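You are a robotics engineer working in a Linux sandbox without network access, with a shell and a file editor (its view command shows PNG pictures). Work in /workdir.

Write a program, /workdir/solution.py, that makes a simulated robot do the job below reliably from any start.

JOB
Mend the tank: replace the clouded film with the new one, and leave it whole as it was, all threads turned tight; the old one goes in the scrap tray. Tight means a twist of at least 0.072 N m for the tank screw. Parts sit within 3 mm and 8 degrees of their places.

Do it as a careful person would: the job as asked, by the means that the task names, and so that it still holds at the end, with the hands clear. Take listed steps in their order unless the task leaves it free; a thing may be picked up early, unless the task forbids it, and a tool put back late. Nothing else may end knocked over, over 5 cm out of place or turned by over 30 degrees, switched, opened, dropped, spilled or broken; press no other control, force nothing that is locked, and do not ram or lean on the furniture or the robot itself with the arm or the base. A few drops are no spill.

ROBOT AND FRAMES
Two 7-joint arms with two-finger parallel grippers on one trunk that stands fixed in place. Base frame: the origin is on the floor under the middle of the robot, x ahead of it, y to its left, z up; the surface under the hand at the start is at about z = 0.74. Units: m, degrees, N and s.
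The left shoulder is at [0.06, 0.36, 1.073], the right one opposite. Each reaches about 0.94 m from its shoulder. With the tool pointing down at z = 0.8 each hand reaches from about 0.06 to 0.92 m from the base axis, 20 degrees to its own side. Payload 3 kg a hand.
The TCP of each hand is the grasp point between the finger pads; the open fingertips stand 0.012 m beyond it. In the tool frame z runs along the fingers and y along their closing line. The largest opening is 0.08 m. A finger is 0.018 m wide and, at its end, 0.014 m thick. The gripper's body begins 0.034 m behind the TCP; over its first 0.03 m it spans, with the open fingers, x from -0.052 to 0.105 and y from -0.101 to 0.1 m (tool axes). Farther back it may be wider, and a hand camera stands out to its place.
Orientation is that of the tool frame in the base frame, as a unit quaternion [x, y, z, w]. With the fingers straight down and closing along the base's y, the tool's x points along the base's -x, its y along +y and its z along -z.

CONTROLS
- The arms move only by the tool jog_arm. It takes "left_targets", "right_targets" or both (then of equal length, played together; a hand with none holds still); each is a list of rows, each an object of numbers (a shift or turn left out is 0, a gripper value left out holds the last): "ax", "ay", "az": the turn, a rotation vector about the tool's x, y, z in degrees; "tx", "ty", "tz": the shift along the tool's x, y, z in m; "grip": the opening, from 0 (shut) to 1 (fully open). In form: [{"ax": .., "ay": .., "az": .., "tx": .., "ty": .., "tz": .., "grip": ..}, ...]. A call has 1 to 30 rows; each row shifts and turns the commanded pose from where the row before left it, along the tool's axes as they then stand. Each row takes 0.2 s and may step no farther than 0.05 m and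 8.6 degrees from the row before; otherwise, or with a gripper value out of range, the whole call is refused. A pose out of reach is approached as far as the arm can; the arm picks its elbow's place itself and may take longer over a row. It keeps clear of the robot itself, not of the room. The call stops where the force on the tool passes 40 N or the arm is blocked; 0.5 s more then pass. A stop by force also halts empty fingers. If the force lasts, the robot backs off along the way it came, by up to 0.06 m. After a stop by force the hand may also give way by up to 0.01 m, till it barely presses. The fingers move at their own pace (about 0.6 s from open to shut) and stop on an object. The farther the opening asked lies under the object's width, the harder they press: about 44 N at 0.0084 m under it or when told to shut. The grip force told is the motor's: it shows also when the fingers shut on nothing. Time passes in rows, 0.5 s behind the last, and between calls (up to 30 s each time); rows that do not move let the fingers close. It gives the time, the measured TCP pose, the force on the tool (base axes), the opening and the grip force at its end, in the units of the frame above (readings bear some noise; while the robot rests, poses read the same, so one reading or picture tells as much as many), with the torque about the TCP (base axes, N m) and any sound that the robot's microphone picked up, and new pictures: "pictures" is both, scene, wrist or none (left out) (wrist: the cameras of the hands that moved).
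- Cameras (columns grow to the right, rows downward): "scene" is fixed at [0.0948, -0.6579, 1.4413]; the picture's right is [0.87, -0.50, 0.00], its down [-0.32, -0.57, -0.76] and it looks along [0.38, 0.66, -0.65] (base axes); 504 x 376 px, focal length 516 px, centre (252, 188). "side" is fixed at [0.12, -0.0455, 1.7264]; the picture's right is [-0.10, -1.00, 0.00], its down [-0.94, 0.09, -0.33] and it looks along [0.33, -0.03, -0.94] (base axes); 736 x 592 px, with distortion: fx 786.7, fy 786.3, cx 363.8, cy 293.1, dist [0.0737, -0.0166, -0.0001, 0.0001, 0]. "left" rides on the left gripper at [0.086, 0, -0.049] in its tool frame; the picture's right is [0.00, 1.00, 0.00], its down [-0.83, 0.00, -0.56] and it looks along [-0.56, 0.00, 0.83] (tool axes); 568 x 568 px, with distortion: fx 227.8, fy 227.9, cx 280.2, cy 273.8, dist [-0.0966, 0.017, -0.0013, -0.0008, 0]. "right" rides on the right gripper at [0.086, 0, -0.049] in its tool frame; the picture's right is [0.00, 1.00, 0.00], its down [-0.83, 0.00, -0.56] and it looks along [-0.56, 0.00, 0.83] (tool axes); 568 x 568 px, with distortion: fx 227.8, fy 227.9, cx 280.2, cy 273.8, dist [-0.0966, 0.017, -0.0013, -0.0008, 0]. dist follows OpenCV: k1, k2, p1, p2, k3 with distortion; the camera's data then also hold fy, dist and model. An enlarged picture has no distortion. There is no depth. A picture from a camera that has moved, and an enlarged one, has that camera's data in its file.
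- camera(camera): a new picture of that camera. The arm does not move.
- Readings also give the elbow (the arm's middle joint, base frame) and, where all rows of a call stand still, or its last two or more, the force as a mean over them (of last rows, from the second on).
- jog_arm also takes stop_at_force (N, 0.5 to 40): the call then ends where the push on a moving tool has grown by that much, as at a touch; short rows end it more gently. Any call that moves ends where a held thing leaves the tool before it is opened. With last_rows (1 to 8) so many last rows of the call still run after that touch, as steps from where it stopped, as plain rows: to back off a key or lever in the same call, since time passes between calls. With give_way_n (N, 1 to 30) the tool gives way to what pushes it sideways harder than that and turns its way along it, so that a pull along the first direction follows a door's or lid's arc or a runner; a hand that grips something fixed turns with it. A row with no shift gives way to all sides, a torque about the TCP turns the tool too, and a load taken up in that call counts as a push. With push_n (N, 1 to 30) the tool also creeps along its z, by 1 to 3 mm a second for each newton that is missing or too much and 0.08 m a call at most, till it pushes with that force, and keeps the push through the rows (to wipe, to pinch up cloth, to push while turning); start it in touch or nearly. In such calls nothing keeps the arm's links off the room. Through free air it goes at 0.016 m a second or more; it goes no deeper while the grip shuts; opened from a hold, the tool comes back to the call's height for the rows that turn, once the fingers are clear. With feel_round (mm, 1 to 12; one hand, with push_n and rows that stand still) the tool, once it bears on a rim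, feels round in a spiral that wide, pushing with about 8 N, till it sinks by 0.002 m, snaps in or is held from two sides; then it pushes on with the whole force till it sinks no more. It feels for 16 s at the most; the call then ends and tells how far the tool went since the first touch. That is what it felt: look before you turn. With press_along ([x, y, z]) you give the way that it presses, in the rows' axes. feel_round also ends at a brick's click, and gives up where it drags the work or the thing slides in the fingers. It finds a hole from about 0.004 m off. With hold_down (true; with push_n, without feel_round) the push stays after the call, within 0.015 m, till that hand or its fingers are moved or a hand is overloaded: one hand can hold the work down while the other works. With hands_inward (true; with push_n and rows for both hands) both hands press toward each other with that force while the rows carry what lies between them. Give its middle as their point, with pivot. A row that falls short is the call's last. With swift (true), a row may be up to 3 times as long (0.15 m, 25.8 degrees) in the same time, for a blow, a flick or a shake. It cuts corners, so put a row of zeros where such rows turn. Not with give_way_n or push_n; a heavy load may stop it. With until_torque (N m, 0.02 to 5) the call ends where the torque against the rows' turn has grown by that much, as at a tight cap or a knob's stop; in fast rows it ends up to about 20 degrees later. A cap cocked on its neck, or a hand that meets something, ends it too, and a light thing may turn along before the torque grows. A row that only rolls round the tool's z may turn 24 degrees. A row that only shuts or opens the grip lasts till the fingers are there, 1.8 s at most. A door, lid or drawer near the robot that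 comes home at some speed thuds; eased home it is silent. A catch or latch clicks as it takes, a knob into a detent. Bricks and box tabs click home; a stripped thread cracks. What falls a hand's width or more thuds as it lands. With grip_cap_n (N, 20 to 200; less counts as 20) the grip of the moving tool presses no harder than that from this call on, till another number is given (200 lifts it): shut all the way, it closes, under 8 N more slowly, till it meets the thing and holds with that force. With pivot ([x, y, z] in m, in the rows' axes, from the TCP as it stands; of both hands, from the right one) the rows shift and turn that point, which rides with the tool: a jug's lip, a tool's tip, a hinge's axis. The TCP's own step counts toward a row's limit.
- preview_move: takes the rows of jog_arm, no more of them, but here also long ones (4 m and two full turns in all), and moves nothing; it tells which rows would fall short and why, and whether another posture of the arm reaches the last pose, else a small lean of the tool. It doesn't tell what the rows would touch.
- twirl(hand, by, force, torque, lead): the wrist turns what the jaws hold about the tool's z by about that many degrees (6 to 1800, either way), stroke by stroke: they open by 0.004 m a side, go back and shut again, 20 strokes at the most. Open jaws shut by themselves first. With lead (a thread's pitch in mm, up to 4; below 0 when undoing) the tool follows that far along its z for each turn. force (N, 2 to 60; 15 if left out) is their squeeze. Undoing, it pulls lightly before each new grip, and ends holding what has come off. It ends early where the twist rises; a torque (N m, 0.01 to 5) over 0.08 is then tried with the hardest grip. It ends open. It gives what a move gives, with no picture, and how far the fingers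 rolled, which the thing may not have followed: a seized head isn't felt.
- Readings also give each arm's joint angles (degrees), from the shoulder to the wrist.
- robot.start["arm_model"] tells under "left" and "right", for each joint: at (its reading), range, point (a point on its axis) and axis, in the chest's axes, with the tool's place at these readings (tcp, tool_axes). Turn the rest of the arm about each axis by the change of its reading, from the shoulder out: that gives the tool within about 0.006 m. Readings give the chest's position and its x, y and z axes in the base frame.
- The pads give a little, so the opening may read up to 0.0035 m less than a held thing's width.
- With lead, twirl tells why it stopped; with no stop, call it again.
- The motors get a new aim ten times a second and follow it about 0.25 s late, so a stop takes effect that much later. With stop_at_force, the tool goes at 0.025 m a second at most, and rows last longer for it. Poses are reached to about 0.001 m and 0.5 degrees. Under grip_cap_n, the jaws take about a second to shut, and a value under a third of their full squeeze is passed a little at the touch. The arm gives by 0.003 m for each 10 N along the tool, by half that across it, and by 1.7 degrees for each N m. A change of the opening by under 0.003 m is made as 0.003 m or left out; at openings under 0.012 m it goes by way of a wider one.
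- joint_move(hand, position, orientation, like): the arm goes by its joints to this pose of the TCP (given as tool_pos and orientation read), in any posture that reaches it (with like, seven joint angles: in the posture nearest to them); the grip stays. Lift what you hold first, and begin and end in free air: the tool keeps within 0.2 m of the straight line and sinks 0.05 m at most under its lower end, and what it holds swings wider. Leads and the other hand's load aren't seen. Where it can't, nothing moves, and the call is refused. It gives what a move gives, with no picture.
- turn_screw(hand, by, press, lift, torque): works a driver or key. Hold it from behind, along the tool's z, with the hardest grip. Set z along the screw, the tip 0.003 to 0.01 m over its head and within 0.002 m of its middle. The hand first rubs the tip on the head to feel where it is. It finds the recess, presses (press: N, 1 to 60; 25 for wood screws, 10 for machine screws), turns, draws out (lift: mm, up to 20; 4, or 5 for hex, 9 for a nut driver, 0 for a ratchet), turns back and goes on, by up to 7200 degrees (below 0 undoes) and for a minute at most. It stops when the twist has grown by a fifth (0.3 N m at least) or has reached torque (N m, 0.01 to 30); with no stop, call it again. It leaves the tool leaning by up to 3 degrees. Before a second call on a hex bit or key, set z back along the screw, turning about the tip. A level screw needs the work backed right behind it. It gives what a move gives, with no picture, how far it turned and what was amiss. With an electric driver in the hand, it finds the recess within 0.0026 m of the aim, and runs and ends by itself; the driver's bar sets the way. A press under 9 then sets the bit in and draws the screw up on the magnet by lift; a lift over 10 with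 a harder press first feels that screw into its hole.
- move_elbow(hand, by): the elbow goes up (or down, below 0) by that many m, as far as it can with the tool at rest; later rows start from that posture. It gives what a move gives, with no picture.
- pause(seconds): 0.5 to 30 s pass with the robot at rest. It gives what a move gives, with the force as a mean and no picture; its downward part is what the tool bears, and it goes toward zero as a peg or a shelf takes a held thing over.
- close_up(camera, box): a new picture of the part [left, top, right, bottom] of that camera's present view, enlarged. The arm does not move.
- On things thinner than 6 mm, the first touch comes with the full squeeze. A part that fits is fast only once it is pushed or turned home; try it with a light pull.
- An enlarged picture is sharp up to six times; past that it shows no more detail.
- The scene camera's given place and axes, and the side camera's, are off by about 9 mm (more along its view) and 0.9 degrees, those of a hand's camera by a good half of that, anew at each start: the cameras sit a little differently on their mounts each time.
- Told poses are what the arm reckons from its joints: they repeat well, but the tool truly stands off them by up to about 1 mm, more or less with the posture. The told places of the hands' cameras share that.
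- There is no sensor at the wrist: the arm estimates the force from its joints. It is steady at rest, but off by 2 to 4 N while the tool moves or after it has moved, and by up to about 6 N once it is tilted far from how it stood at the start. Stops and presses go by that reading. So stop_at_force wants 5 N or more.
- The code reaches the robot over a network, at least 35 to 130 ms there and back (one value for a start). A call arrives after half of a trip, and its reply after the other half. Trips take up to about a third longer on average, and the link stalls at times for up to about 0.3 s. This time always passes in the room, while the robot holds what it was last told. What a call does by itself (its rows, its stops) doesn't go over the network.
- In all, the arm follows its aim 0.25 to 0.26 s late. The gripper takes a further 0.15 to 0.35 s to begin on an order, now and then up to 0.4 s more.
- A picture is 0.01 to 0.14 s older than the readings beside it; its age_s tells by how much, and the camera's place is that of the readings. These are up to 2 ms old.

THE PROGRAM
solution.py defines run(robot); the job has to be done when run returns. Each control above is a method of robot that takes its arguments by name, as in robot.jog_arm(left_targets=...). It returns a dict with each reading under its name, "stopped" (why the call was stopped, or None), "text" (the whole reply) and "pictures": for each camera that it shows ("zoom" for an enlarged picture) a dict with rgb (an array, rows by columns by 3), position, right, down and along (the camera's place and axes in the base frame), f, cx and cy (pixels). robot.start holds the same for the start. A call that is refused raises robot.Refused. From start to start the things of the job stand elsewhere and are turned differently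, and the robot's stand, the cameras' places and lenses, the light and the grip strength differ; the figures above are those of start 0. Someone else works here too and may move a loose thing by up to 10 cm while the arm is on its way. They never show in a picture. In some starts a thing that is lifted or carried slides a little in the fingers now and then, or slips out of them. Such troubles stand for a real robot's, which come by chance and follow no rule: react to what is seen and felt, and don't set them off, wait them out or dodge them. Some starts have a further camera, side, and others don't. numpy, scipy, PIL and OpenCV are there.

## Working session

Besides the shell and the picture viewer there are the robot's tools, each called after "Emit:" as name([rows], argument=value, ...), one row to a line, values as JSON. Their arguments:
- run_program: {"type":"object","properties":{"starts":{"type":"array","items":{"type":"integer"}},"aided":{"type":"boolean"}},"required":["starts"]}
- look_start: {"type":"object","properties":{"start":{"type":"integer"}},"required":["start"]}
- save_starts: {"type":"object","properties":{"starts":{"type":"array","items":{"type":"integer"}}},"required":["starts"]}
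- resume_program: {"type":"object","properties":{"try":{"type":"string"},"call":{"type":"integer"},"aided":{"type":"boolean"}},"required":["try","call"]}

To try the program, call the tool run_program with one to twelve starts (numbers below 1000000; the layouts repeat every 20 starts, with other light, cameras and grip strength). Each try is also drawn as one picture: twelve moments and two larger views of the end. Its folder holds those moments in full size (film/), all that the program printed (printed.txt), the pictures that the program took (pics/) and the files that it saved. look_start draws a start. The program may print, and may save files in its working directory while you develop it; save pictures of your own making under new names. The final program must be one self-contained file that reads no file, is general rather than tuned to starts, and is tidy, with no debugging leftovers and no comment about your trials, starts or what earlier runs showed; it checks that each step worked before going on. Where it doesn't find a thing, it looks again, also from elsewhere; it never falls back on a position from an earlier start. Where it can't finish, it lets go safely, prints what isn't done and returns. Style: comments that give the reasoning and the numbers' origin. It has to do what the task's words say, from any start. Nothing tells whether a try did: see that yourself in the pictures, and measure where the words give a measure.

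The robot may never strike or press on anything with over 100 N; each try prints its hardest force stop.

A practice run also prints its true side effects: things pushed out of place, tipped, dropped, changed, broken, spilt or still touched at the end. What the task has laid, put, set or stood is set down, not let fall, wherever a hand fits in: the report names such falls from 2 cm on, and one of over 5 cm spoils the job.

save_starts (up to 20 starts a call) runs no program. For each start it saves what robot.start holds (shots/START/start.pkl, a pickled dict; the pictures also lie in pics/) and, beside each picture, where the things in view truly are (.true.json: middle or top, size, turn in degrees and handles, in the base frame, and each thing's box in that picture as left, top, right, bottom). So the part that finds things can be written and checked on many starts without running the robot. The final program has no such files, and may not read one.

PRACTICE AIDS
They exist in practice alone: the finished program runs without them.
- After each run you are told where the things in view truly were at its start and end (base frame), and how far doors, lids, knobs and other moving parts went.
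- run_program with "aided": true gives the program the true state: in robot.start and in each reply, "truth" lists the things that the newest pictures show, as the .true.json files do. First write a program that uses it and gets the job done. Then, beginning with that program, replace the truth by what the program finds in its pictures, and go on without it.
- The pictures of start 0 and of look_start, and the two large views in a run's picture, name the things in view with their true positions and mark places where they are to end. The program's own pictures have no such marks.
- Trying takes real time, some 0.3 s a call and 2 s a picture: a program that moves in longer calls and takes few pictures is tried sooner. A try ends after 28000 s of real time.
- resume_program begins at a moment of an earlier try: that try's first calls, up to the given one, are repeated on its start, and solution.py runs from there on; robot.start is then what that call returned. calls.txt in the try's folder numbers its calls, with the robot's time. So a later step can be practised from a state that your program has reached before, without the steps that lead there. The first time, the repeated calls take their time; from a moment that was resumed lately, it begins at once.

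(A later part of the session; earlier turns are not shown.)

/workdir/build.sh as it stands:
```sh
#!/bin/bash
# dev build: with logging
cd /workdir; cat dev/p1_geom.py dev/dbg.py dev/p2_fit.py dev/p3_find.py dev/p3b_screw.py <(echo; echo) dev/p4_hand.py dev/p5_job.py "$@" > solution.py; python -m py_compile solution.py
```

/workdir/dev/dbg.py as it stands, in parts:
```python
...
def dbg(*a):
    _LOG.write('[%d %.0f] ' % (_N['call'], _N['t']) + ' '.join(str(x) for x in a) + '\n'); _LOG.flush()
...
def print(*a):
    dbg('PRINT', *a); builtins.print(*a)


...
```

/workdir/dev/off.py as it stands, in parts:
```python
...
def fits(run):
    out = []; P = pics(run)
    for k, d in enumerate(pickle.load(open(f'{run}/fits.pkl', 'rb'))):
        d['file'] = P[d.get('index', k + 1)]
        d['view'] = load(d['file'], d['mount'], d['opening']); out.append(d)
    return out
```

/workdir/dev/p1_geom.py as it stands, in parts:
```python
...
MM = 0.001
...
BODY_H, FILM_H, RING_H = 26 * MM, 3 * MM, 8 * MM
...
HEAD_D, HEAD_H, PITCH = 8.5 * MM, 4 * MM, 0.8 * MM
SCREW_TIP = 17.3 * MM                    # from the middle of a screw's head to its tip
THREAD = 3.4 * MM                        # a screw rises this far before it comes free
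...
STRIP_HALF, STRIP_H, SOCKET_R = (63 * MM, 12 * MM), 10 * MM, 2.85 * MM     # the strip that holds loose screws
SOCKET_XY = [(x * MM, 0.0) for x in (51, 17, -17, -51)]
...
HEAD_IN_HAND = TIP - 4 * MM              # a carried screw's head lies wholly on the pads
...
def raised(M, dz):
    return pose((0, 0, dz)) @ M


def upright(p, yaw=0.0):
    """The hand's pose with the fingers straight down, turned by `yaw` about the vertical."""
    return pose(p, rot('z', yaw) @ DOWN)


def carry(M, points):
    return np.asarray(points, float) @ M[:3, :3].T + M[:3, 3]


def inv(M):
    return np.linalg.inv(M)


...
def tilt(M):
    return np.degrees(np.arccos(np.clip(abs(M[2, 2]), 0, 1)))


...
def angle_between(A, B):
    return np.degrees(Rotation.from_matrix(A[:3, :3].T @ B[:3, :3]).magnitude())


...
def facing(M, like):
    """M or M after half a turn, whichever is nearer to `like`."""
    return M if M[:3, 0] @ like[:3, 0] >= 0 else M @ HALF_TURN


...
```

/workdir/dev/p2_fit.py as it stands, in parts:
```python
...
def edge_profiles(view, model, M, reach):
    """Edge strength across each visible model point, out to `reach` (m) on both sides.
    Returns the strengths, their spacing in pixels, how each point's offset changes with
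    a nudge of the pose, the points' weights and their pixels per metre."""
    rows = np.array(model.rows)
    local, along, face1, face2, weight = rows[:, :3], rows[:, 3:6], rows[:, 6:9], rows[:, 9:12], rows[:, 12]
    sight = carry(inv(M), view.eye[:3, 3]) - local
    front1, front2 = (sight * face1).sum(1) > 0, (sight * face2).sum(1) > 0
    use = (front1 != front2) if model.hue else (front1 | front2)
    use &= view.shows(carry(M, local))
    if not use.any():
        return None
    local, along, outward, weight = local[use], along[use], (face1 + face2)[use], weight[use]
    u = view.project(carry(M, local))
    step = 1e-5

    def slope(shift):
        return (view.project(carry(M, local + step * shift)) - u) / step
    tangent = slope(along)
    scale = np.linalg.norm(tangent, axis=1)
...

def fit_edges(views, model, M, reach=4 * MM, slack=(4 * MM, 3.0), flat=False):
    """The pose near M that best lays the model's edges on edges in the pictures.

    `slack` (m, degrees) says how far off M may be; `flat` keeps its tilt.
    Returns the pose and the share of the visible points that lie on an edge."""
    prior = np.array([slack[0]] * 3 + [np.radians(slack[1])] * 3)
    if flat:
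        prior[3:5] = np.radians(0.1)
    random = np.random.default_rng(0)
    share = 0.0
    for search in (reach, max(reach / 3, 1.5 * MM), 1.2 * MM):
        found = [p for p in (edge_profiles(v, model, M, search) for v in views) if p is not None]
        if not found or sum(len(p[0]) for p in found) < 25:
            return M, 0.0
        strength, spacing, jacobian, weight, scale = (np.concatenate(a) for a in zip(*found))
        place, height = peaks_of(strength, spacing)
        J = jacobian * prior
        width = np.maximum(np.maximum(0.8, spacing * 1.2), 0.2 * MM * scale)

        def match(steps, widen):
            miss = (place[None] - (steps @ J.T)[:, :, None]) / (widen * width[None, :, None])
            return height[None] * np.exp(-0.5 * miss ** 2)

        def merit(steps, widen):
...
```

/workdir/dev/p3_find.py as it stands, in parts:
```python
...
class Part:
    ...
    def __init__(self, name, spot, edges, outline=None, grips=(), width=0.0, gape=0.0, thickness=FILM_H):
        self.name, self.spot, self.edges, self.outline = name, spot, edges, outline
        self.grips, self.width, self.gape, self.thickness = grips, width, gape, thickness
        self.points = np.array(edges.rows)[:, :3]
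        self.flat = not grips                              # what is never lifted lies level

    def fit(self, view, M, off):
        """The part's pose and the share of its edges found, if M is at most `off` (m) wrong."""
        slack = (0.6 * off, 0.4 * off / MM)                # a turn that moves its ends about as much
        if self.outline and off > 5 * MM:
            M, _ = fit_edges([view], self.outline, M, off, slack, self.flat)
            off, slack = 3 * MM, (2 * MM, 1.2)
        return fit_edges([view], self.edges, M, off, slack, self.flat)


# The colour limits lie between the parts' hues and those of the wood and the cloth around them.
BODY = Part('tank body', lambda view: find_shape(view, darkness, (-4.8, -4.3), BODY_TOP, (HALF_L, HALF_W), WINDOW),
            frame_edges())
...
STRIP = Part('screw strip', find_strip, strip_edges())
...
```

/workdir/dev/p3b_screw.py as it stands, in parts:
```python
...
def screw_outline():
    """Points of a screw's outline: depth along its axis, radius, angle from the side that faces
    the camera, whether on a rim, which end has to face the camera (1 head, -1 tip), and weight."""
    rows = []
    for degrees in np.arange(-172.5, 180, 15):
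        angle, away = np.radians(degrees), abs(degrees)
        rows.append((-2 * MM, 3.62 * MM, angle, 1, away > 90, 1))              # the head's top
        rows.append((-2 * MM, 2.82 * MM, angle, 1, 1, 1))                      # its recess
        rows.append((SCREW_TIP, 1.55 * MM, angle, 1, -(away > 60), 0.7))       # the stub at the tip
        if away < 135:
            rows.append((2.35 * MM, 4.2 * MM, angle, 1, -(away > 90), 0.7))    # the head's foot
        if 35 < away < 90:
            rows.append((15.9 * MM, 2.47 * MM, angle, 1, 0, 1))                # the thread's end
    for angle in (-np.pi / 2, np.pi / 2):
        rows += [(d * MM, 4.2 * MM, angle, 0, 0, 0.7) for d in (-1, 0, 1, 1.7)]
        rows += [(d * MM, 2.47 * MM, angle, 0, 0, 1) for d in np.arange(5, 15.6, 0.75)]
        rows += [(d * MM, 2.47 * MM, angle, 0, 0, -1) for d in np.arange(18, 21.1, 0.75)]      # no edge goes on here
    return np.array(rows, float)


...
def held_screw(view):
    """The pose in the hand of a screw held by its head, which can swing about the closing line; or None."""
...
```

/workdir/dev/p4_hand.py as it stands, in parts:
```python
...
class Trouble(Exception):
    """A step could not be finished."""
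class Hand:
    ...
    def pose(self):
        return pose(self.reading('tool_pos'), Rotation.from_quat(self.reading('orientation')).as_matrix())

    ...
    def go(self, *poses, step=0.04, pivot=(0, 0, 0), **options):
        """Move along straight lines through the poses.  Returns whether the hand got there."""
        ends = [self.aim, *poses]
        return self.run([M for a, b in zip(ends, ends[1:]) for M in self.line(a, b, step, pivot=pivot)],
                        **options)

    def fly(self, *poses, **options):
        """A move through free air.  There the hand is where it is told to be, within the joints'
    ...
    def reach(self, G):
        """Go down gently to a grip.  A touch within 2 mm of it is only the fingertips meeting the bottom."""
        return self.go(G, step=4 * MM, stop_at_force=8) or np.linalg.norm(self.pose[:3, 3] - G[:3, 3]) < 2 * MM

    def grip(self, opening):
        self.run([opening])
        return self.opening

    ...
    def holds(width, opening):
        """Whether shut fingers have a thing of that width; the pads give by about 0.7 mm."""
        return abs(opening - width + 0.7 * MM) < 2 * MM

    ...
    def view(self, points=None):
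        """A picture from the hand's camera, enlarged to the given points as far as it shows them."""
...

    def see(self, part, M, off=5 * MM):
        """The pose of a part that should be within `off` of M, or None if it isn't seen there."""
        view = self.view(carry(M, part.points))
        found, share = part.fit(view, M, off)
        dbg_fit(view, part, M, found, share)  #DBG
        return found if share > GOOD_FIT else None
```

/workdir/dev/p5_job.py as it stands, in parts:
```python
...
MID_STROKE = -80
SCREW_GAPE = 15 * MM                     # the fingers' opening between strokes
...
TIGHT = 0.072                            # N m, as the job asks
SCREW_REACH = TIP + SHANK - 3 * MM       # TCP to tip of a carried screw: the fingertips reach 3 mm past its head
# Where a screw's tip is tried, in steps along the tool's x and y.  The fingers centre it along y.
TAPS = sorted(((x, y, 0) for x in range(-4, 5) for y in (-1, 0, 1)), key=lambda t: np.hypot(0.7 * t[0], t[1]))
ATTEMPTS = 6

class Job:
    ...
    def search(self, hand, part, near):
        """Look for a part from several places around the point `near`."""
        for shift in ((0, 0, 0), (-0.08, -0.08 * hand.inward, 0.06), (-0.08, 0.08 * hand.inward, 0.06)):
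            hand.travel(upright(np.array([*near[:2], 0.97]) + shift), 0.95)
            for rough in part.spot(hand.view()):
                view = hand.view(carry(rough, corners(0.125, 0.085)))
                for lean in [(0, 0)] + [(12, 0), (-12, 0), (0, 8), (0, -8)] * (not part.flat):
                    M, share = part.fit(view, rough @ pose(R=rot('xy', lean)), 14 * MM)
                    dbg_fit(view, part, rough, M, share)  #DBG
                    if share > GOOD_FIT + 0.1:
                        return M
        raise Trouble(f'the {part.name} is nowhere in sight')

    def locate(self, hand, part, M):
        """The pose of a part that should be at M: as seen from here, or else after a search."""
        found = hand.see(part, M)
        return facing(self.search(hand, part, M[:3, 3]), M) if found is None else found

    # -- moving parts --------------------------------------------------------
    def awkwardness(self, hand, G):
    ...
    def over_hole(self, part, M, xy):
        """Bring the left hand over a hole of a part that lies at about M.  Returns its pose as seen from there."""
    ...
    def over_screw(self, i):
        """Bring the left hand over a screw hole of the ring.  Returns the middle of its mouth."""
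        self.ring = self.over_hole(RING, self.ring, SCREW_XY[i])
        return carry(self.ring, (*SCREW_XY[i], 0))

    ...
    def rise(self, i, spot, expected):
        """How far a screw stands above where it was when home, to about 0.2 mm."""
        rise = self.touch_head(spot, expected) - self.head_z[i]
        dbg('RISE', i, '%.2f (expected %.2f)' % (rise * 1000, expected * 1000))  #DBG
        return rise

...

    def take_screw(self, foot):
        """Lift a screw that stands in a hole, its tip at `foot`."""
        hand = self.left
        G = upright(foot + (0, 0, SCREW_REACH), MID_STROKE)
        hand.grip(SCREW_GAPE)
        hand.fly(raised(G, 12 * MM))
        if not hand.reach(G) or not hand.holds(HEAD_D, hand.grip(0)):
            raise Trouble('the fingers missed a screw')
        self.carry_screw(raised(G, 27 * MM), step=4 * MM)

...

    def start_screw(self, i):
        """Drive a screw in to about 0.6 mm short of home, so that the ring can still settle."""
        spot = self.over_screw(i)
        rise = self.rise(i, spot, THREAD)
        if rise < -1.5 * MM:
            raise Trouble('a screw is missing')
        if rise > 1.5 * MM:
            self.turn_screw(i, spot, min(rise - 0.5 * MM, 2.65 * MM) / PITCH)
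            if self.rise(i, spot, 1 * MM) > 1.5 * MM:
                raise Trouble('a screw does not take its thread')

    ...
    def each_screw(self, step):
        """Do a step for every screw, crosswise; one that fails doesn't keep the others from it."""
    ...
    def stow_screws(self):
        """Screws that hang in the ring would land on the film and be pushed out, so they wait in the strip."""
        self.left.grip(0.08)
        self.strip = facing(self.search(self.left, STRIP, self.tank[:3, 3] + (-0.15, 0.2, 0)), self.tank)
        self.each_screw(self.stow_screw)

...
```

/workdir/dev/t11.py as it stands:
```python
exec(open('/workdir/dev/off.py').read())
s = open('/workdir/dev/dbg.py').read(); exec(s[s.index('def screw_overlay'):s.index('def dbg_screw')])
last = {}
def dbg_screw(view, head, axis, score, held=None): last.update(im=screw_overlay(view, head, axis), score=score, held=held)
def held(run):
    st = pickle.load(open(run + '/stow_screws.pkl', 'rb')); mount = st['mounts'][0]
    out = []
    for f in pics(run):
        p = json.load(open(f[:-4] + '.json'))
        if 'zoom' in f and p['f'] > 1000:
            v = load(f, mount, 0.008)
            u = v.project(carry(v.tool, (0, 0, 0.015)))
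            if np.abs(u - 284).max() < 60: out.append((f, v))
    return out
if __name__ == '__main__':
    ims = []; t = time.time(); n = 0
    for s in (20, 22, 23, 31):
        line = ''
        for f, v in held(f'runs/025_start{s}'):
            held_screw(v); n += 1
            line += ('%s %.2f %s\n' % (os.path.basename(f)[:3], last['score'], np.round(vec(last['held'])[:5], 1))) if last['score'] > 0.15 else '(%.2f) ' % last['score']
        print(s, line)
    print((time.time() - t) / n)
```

```bash
cd /workdir; sed -i 's/for degrees in np.arange(-172.5, 180, 15):/for degrees in range(-172, 180, 15):/' dev/p3b_screw.py; python dev/t11.py | paste - - 
```

```text
20 257 0.58 [-0.8  0.   8.6  3.6  0.1]	260 0.55 [-0.5  0.   8.3  3.6 -0.5]
(0.09) 283 0.61 [ 0.  -0.   8.4  3.  -0.3]	286 0.53 [ 0.6  0.   8.   2.8 -0.4]
(0.05) 309 0.57 [ 0.   0.   8.1  5.2 -0.2]	312 0.51 [ 0.3  0.   7.9  5.3 -0.2]
(0.07) 334 0.57 [-0.3  0.   8.3  5.7 -0.1]	337 0.51 [-0.4  0.   8.4  5.6  0. ]
386 0.53 [-0.6  0.1  8.   3.6 -0.1]	389 0.61 [-0.8  0.   8.1  3.5  0.2]
474 0.51 [ 1.   0.   7.9  1.1 -0.3]	477 0.60 [ 0.5  0.   8.2  0.5 -0.7]
507 0.52 [ 0.9 -0.   8.   1.8 -0.1]	510 0.60 [ 0.2 -0.   8.4  1.8 -0.4]
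532 0.56 [-0.  -0.   8.8 -2.7  0.2]	535 0.61 [ 0.   0.   8.7 -2.8  0.1]
	22 265 0.61 [-0.7 -0.3  8.2 -3.7 -0.2]
268 0.55 [-0.8 -0.2  8.9 -1.7 -0.1]	(0.05) 291 0.57 [-0.1 -0.2  9.  -4.2  0. ]
295 0.52 [-0.3 -0.2  9.1 -3.8  0.2]	(0.04) 317 0.55 [ 1.3 -0.2  8.7 -2.8 -0.3]
321 0.49 [ 1.  -0.2  8.8 -2.5 -0.1]	(0.06) 344 0.61 [-0.4 -0.2  7.3 -3.8 -0.6]
348 0.54 [-0.5 -0.2  7.5 -3.5 -0.1]	(0.04) 411 0.54 [ 0.4 -0.1  8.5  2.1 -0.1]
414 0.59 [ 0.3 -0.1  8.6  1.6 -0.6]	439 0.55 [ 0.  -0.2  7.3 -2.5 -0.5]
442 0.60 [-0.2 -0.2  7.4 -2.5 -0.4]	462 0.49 [-0.2 -0.3  7.9 -3.2  0.2]
466 0.58 [ 0.2 -0.2  7.7 -3.5  0. ]	485 0.58 [-0.3 -0.2  8.4 -2.7 -0.3]
488 0.60 [ 0.3 -0.1  7.9 -2.6 -0.3]	
23 260 0.61 [-0.5  0.   9.  -3.5 -0.6]	263 0.58 [-0.6  0.   9.1 -3.6 -0. ]
(0.01) 289 0.57 [-0.1 -0.   8.6 -5.8 -0. ]	293 0.56 [-0.1  0.1  8.6 -5.7 -0.1]
(0.05) 321 0.57 [-0.2  0.   8.4 -4.7 -0.3]	324 0.55 [-0.2 -0.   8.4 -4.9 -0.2]
(0.04) 346 0.59 [ 0.2 -0.   8.2 -4.6 -0.4]	349 0.54 [ 0.1 -0.   8.3 -4.6  0. ]
(0.02) 423 0.56 [-0.2  0.   9.1 -2.4 -1.2]	426 0.59 [ 0.4  0.   9.1 -1.5 -0.5]
458 0.54 [ 1.1  0.   8.2 -2.9 -0.1]	461 0.59 [ 0.8  0.   8.4 -3.1 -0.5]
481 0.57 [-0.  -0.   8.3 -4.2 -0.1]	484 0.61 [-0.1 -0.   8.4 -4.1  0.1]
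504 0.32 [ 1.   0.  10.3 -2.3 85.4]	507 0.38 [-0.5 -0.3  8.1 -6.4 28.4]
	31 261 0.58 [-0.5  0.   8.4 -3.1 -0.4]
264 0.52 [-0.3 -0.   8.2 -3.1 -0.6]	(0.03) 287 0.54 [ 0.1 -0.   8.6 -3.9  0.1]
291 0.52 [-0.1 -0.1  8.7 -2.7 -0. ]	(0.04) 312 0.53 [-0.5 -0.1  9.4 -4.2 -0.2]
315 0.51 [-0.6 -0.1  9.4 -4.1 -0.4]	(0.03) 343 0.53 [-0.6 -0.   7.4 -3.8 -0.5]
347 0.55 [-0.4 -0.1  7.3 -3.8 -0.4]	(0.01) 393 0.53 [-0.5 -0.   7.7 -3.2 -0.3]
396 0.57 [-0.4 -0.   7.7 -3.2 -0.4]	416 0.52 [ 0.5 -0.1  7.6 -4.8 -0.5]
419 0.59 [ 0.3 -0.1  7.7 -5.2 -0.4]	445 0.53 [ 1.  -0.   7.6 -4.8 -0.2]
448 0.56 [ 0.9 -0.   7.7 -5.  -0.3]	474 0.59 [ 0.8 -0.   8.7 -4.3 -0.1]
477 0.57 [ 0.5  0.   8.9 -4.3 -0.6]	
0.5295311257809023	
```

```bash
cd /workdir; python - <<'E'
def sub(f, a, b, n=1):
    s = open(f).read(); assert s.count(a) == n, (f, a, s.count(a)); open(f, 'w').write(s.replace(a, b))
f = 'dev/p5_job.py'
s = open(f).read()
def rep(a, b):
    global s
    assert s.count(a) == 1, (a, s.count(a)); s = s.replace(a, b)
def between(a, b, new):
    global s
    i = s.index(a); j = s.index(b, i); s = s[:i] + new + s[j:]
between("SCREW_REACH = ", "ATTEMPTS =", '''# Where a screw's tip is tried, in steps along the tool's x and y.  The camera tells y better than x.
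TAPS = sorted(((x, y, 0) for x in range(-2, 3) for y in (-1, 0, 1)), key=lambda t: np.hypot(0.7 * t[0], t[1]))
IN_HAND = pose((0, 0, HEAD_IN_HAND))
''')
between("    def take_screw(self, foot):", "    def start_screw(self, i):", '''    def take_screw(self, mouth, depth):
        """Lift a screw that stands in a hole, its tip `depth` under the mouth."""
        hand = self.left
        G = upright(mouth + (0, 0, SCREW_TIP + HEAD_IN_HAND - depth), MID_STROKE)
        hand.grip(SCREW_GAPE)
        hand.fly(raised(G, 12 * MM))
        if not hand.reach(G) or not hand.holds(HEAD_D, hand.grip(0)):
            raise Trouble('the fingers missed a screw')
        self.carry_screw(raised(G, depth + 5 * MM), step=4 * MM)

    def carry_screw(self, *poses, **options):
        hand = self.left
        if not hand.go(*poses, **options) or not hand.holds(HEAD_D, hand.opening):
            raise Trouble('a screw slipped')

    def see_screw(self):
        hand = self.left
        held = held_screw(hand.view(carry(hand.pose, [(0, 0, HEAD_IN_HAND), (0, 0, 20 * MM)])))
        if held is None:
            raise Trouble('a screw is not seen in the fingers')
        return held

    def feed_screw(self, mouth):
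        """Carry the held screw to a hole, and feed it in."""
        hand = self.left
        hole = upright(mouth + (0, 0, SCREW_TIP), MID_STROKE)          # a screw with its tip in the mouth
        over = raised(hole, 5 * MM) @ inv(IN_HAND)
        height = max(over[2, 3], hand.aim[2, 3]) + 12 * MM             # over the other screws' heads
        self.carry_screw(*(raised(M, height - M[2, 3]) for M in (hand.aim, over)), over, step=0.025)

        def press(place, start, depth):
            """How far the screw stays over that depth; the arm gives way with 3 N a millimetre."""
            self.carry_screw(raised(place, start) @ inv(held), raised(place, -depth) @ inv(held), step=2.5 * MM)
            dbg('TAP', tap, 'depth %.1f' % (depth * 1000), 'short %.2f' % ((hand.pose[2, 3] - hand.aim[2, 3]) * 1000))  #DBG
            return hand.pose[2, 3] - hand.aim[2, 3]
        for tap in TAPS:
            held = self.see_screw()
            if tilt(held) > 15:
                raise Trouble('a screw has swung in the fingers')
            place = hole @ pose(np.multiply(tap, 1.1 * MM))
            free = press(place, 3 * MM, 3 * MM)
            # A tip that meets the rim either stops the hand or swings aside.
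            if free < 1.6 * MM and angle_between(self.see_screw(), held) < 7:
                break
            self.carry_screw(raised(hand.aim, 8 * MM), step=4 * MM)
        else:
            raise Trouble('a screw does not go into its hole')
        # On through the film, whose hole may lie a little aside.  The thread would wrench a held screw,
        # so it is let go 2 mm short of it.
        for tap in TAPS[:9]:
            if press(place @ pose(np.multiply(tap, 0.7 * MM)), -6.5 * MM, 9.6 * MM) < free + 0.9 * MM:
                break
            self.carry_screw(raised(hand.aim, 3 * MM))
        hand.grip(SCREW_GAPE)
        hand.fly(raised(hand.aim, 20 * MM))

    def over_socket(self, i):
        self.strip = self.over_hole(STRIP, self.strip, SOCKET_XY[i])
        return carry(self.strip, (*SOCKET_XY[i], 0))

    def stow_screw(self, i):
        """From the parked ring, where it stands on the board, to the strip."""
        mouth = self.over_socket(i)
        self.take_screw(self.over_screw(i), RING_H)
        self.feed_screw(mouth)

    def return_screw(self, i):
        """From the strip to the ring on the tank."""
        mouth = self.over_screw(i)
        self.take_screw(self.over_socket(i), STRIP_H)
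        for _ in range(ATTEMPTS):
            self.feed_screw(mouth)
            if self.rise(i, mouth, THREAD + 2 * MM) < THREAD + 2 * MM:
                return
            mouth = self.over_screw(i)
            self.take_screw(mouth, RING_H)

''')
rep("            found = hand.see(part, M)\n            if found is not None:\n                return found\n            M = facing(self.search(hand, part, M[:3, 3]), M)",
    "            found = hand.see(part, M, resting=True)\n            if found is not None:\n                return found\n            M = facing(self.search(hand, part, M[:3, 3]), M)")
rep("        self.each_screw(self.stow_screw)", "        self.each_screw(self.stow_screw)")
open(f, 'w').write(s)
f = 'dev/p4_hand.py'
sub(f, "def see(self, part, M, off=5 * MM):", "def see(self, part, M, off=5 * MM, resting=False):")
sub(f, "part.fit(view, M, off)", "part.fit(view, M, off, resting)")
f = 'dev/p3_find.py'
sub(f, "def fit(self, view, M, off):", "def fit(self, view, M, off, resting=False):")
sub(f, '''if M is at most `off` (m) wrong."""
        slack = (0.6 * off, 0.4 * off / MM)                # a turn that moves its ends about as much
''', '''if M is at most `off` (m) wrong.

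        A part that has been `resting` since it was seen at M can only have slid."""
        shift, turn = 0.6 * off, np.radians(0.4 * off / MM)            # a turn that moves its ends about as much
        slack = np.array([shift, shift, shift, turn, turn, turn])
        if resting:
            slack[2:5] = 0.1 * MM, 0.002, 0.002
        elif not self.grips:                                           # what is never lifted lies level
            slack[3:5] = 0.002
''')
sub(f, '''            M, _ = fit_edges([view], self.outline, M, off, slack, self.flat)
            off, slack = 3 * MM, (2 * MM, 1.2)
        return fit_edges([view], self.edges, M, off, slack, self.flat)''', '''            M, _ = fit_edges(view, self.outline, M, off, slack)
            off, slack = 3 * MM, np.minimum(slack, [2 * MM] * 3 + [0.02] * 3)
        return fit_edges(view, self.edges, M, off, slack)''')
sub(f, "        self.flat = not grips                              # what is never lifted lies level\n", "")
sub('dev/p5_job.py', "(not part.flat)", "bool(part.grips)")
f = 'dev/p2_fit.py'
s = open(f).read()
between("def fit_edges(", "    random = np.random.default_rng(0)", '''def fit_edges(view, model, M, reach, prior):
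    """The pose near M that best lays the model's edges on edges in the picture.

    `prior` says how far off M may be, along and about its axes (m, rad).
    Returns the pose and the share of the visible points that lie on an edge."""
''')
rep('''        found = [p for p in (edge_profiles(v, model, M, search) for v in views) if p is not None]
        if not found or sum(len(p[0]) for p in found) < 25:
            return M, 0.0
        strength, spacing, jacobian, weight, scale = (np.concatenate(a) for a in zip(*found))
''', '''        profiles = edge_profiles(view, model, M, search)
        if profiles is None:
            return M, 0.0
        strength, spacing, jacobian, weight, scale = profiles
''')
rep("    if not use.any():\n", "    if use.sum() < 25:\n")
open(f, 'w').write(s)
E
./build.sh; cat > dev/t13.py <<'E'
exec(open('/workdir/dev/off.py').read())
for s in (23, 22):
    D = fits(f'runs/025_start{s}'); M = None
    for d in D:
        if d['model'] == 'screw_strip':
            M, sh = STRIP.fit(d['view'], d['M'] if M is None else M, 14*MM if M is None else 5*MM, M is not None)
            print(s, d['call'], d['found'][:3,3]*1000, '%.2f'%d['share'], '->', M[:3,3]*1000, '%.2f'%sh)
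            if d['call'] > 440: break
E
python dev/t13.py
```

```text
23 206 [344.27 139.84 758.81] 1.00 -> [344.27 139.84 758.81] 1.00
23 209 [343.58 139.85 759.33] 0.99 -> [343.62 139.59 759.11] 0.99
23 237 [343.87 140.06 759.27] 0.92 -> [343.89 140.   759.17] 0.95
23 267 [344.06 139.77 759.03] 0.90 -> [344.06 139.77 759.06] 0.91
23 291 [343.16 142.1  761.48] 0.88 -> [344.03 139.71 759.01] 0.85
23 369 [343.36 139.99 759.23] 0.89 -> [343.38 139.87 759.12] 0.90
23 403 [343.57 140.31 759.18] 0.90 -> [343.58 140.28 759.13] 0.90
23 425 [343.17 140.64 758.92] 0.91 -> [343.16 140.64 758.99] 0.90
23 447 [343.25 140.49 759.04] 0.96 -> [343.25 140.49 759.02] 0.97
22 211 [343.94 340.23 759.81] 0.99 -> [343.94 340.23 759.81] 0.99
22 214 [343.75 340.65 760.45] 1.00 -> [343.78 340.38 760.22] 1.00
22 239 [343.57 340.41 760.12] 0.95 -> [343.56 340.43 760.14] 0.95
22 264 [343.6  340.29 760.12] 0.93 -> [343.6  340.29 760.13] 0.93
22 290 [343.63 340.4  759.58] 0.88 -> [343.6  340.3  759.83] 0.88
22 357 [343.82 340.14 760.42] 0.90 -> [343.86 339.87 760.19] 0.91
22 384 [343.27 340.23 760.07] 0.89 -> [343.26 340.24 760.1 ] 0.89
22 407 [343.12 340.42 759.87] 0.93 -> [343.11 340.44 759.97] 0.93
22 429 [343.15 340.47 759.67] 0.97 -> [343.14 340.44 759.76] 0.97
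22 450 [342.38 339.95 759.83] 1.00 -> [342.38 339.95 759.82] 1.00
```

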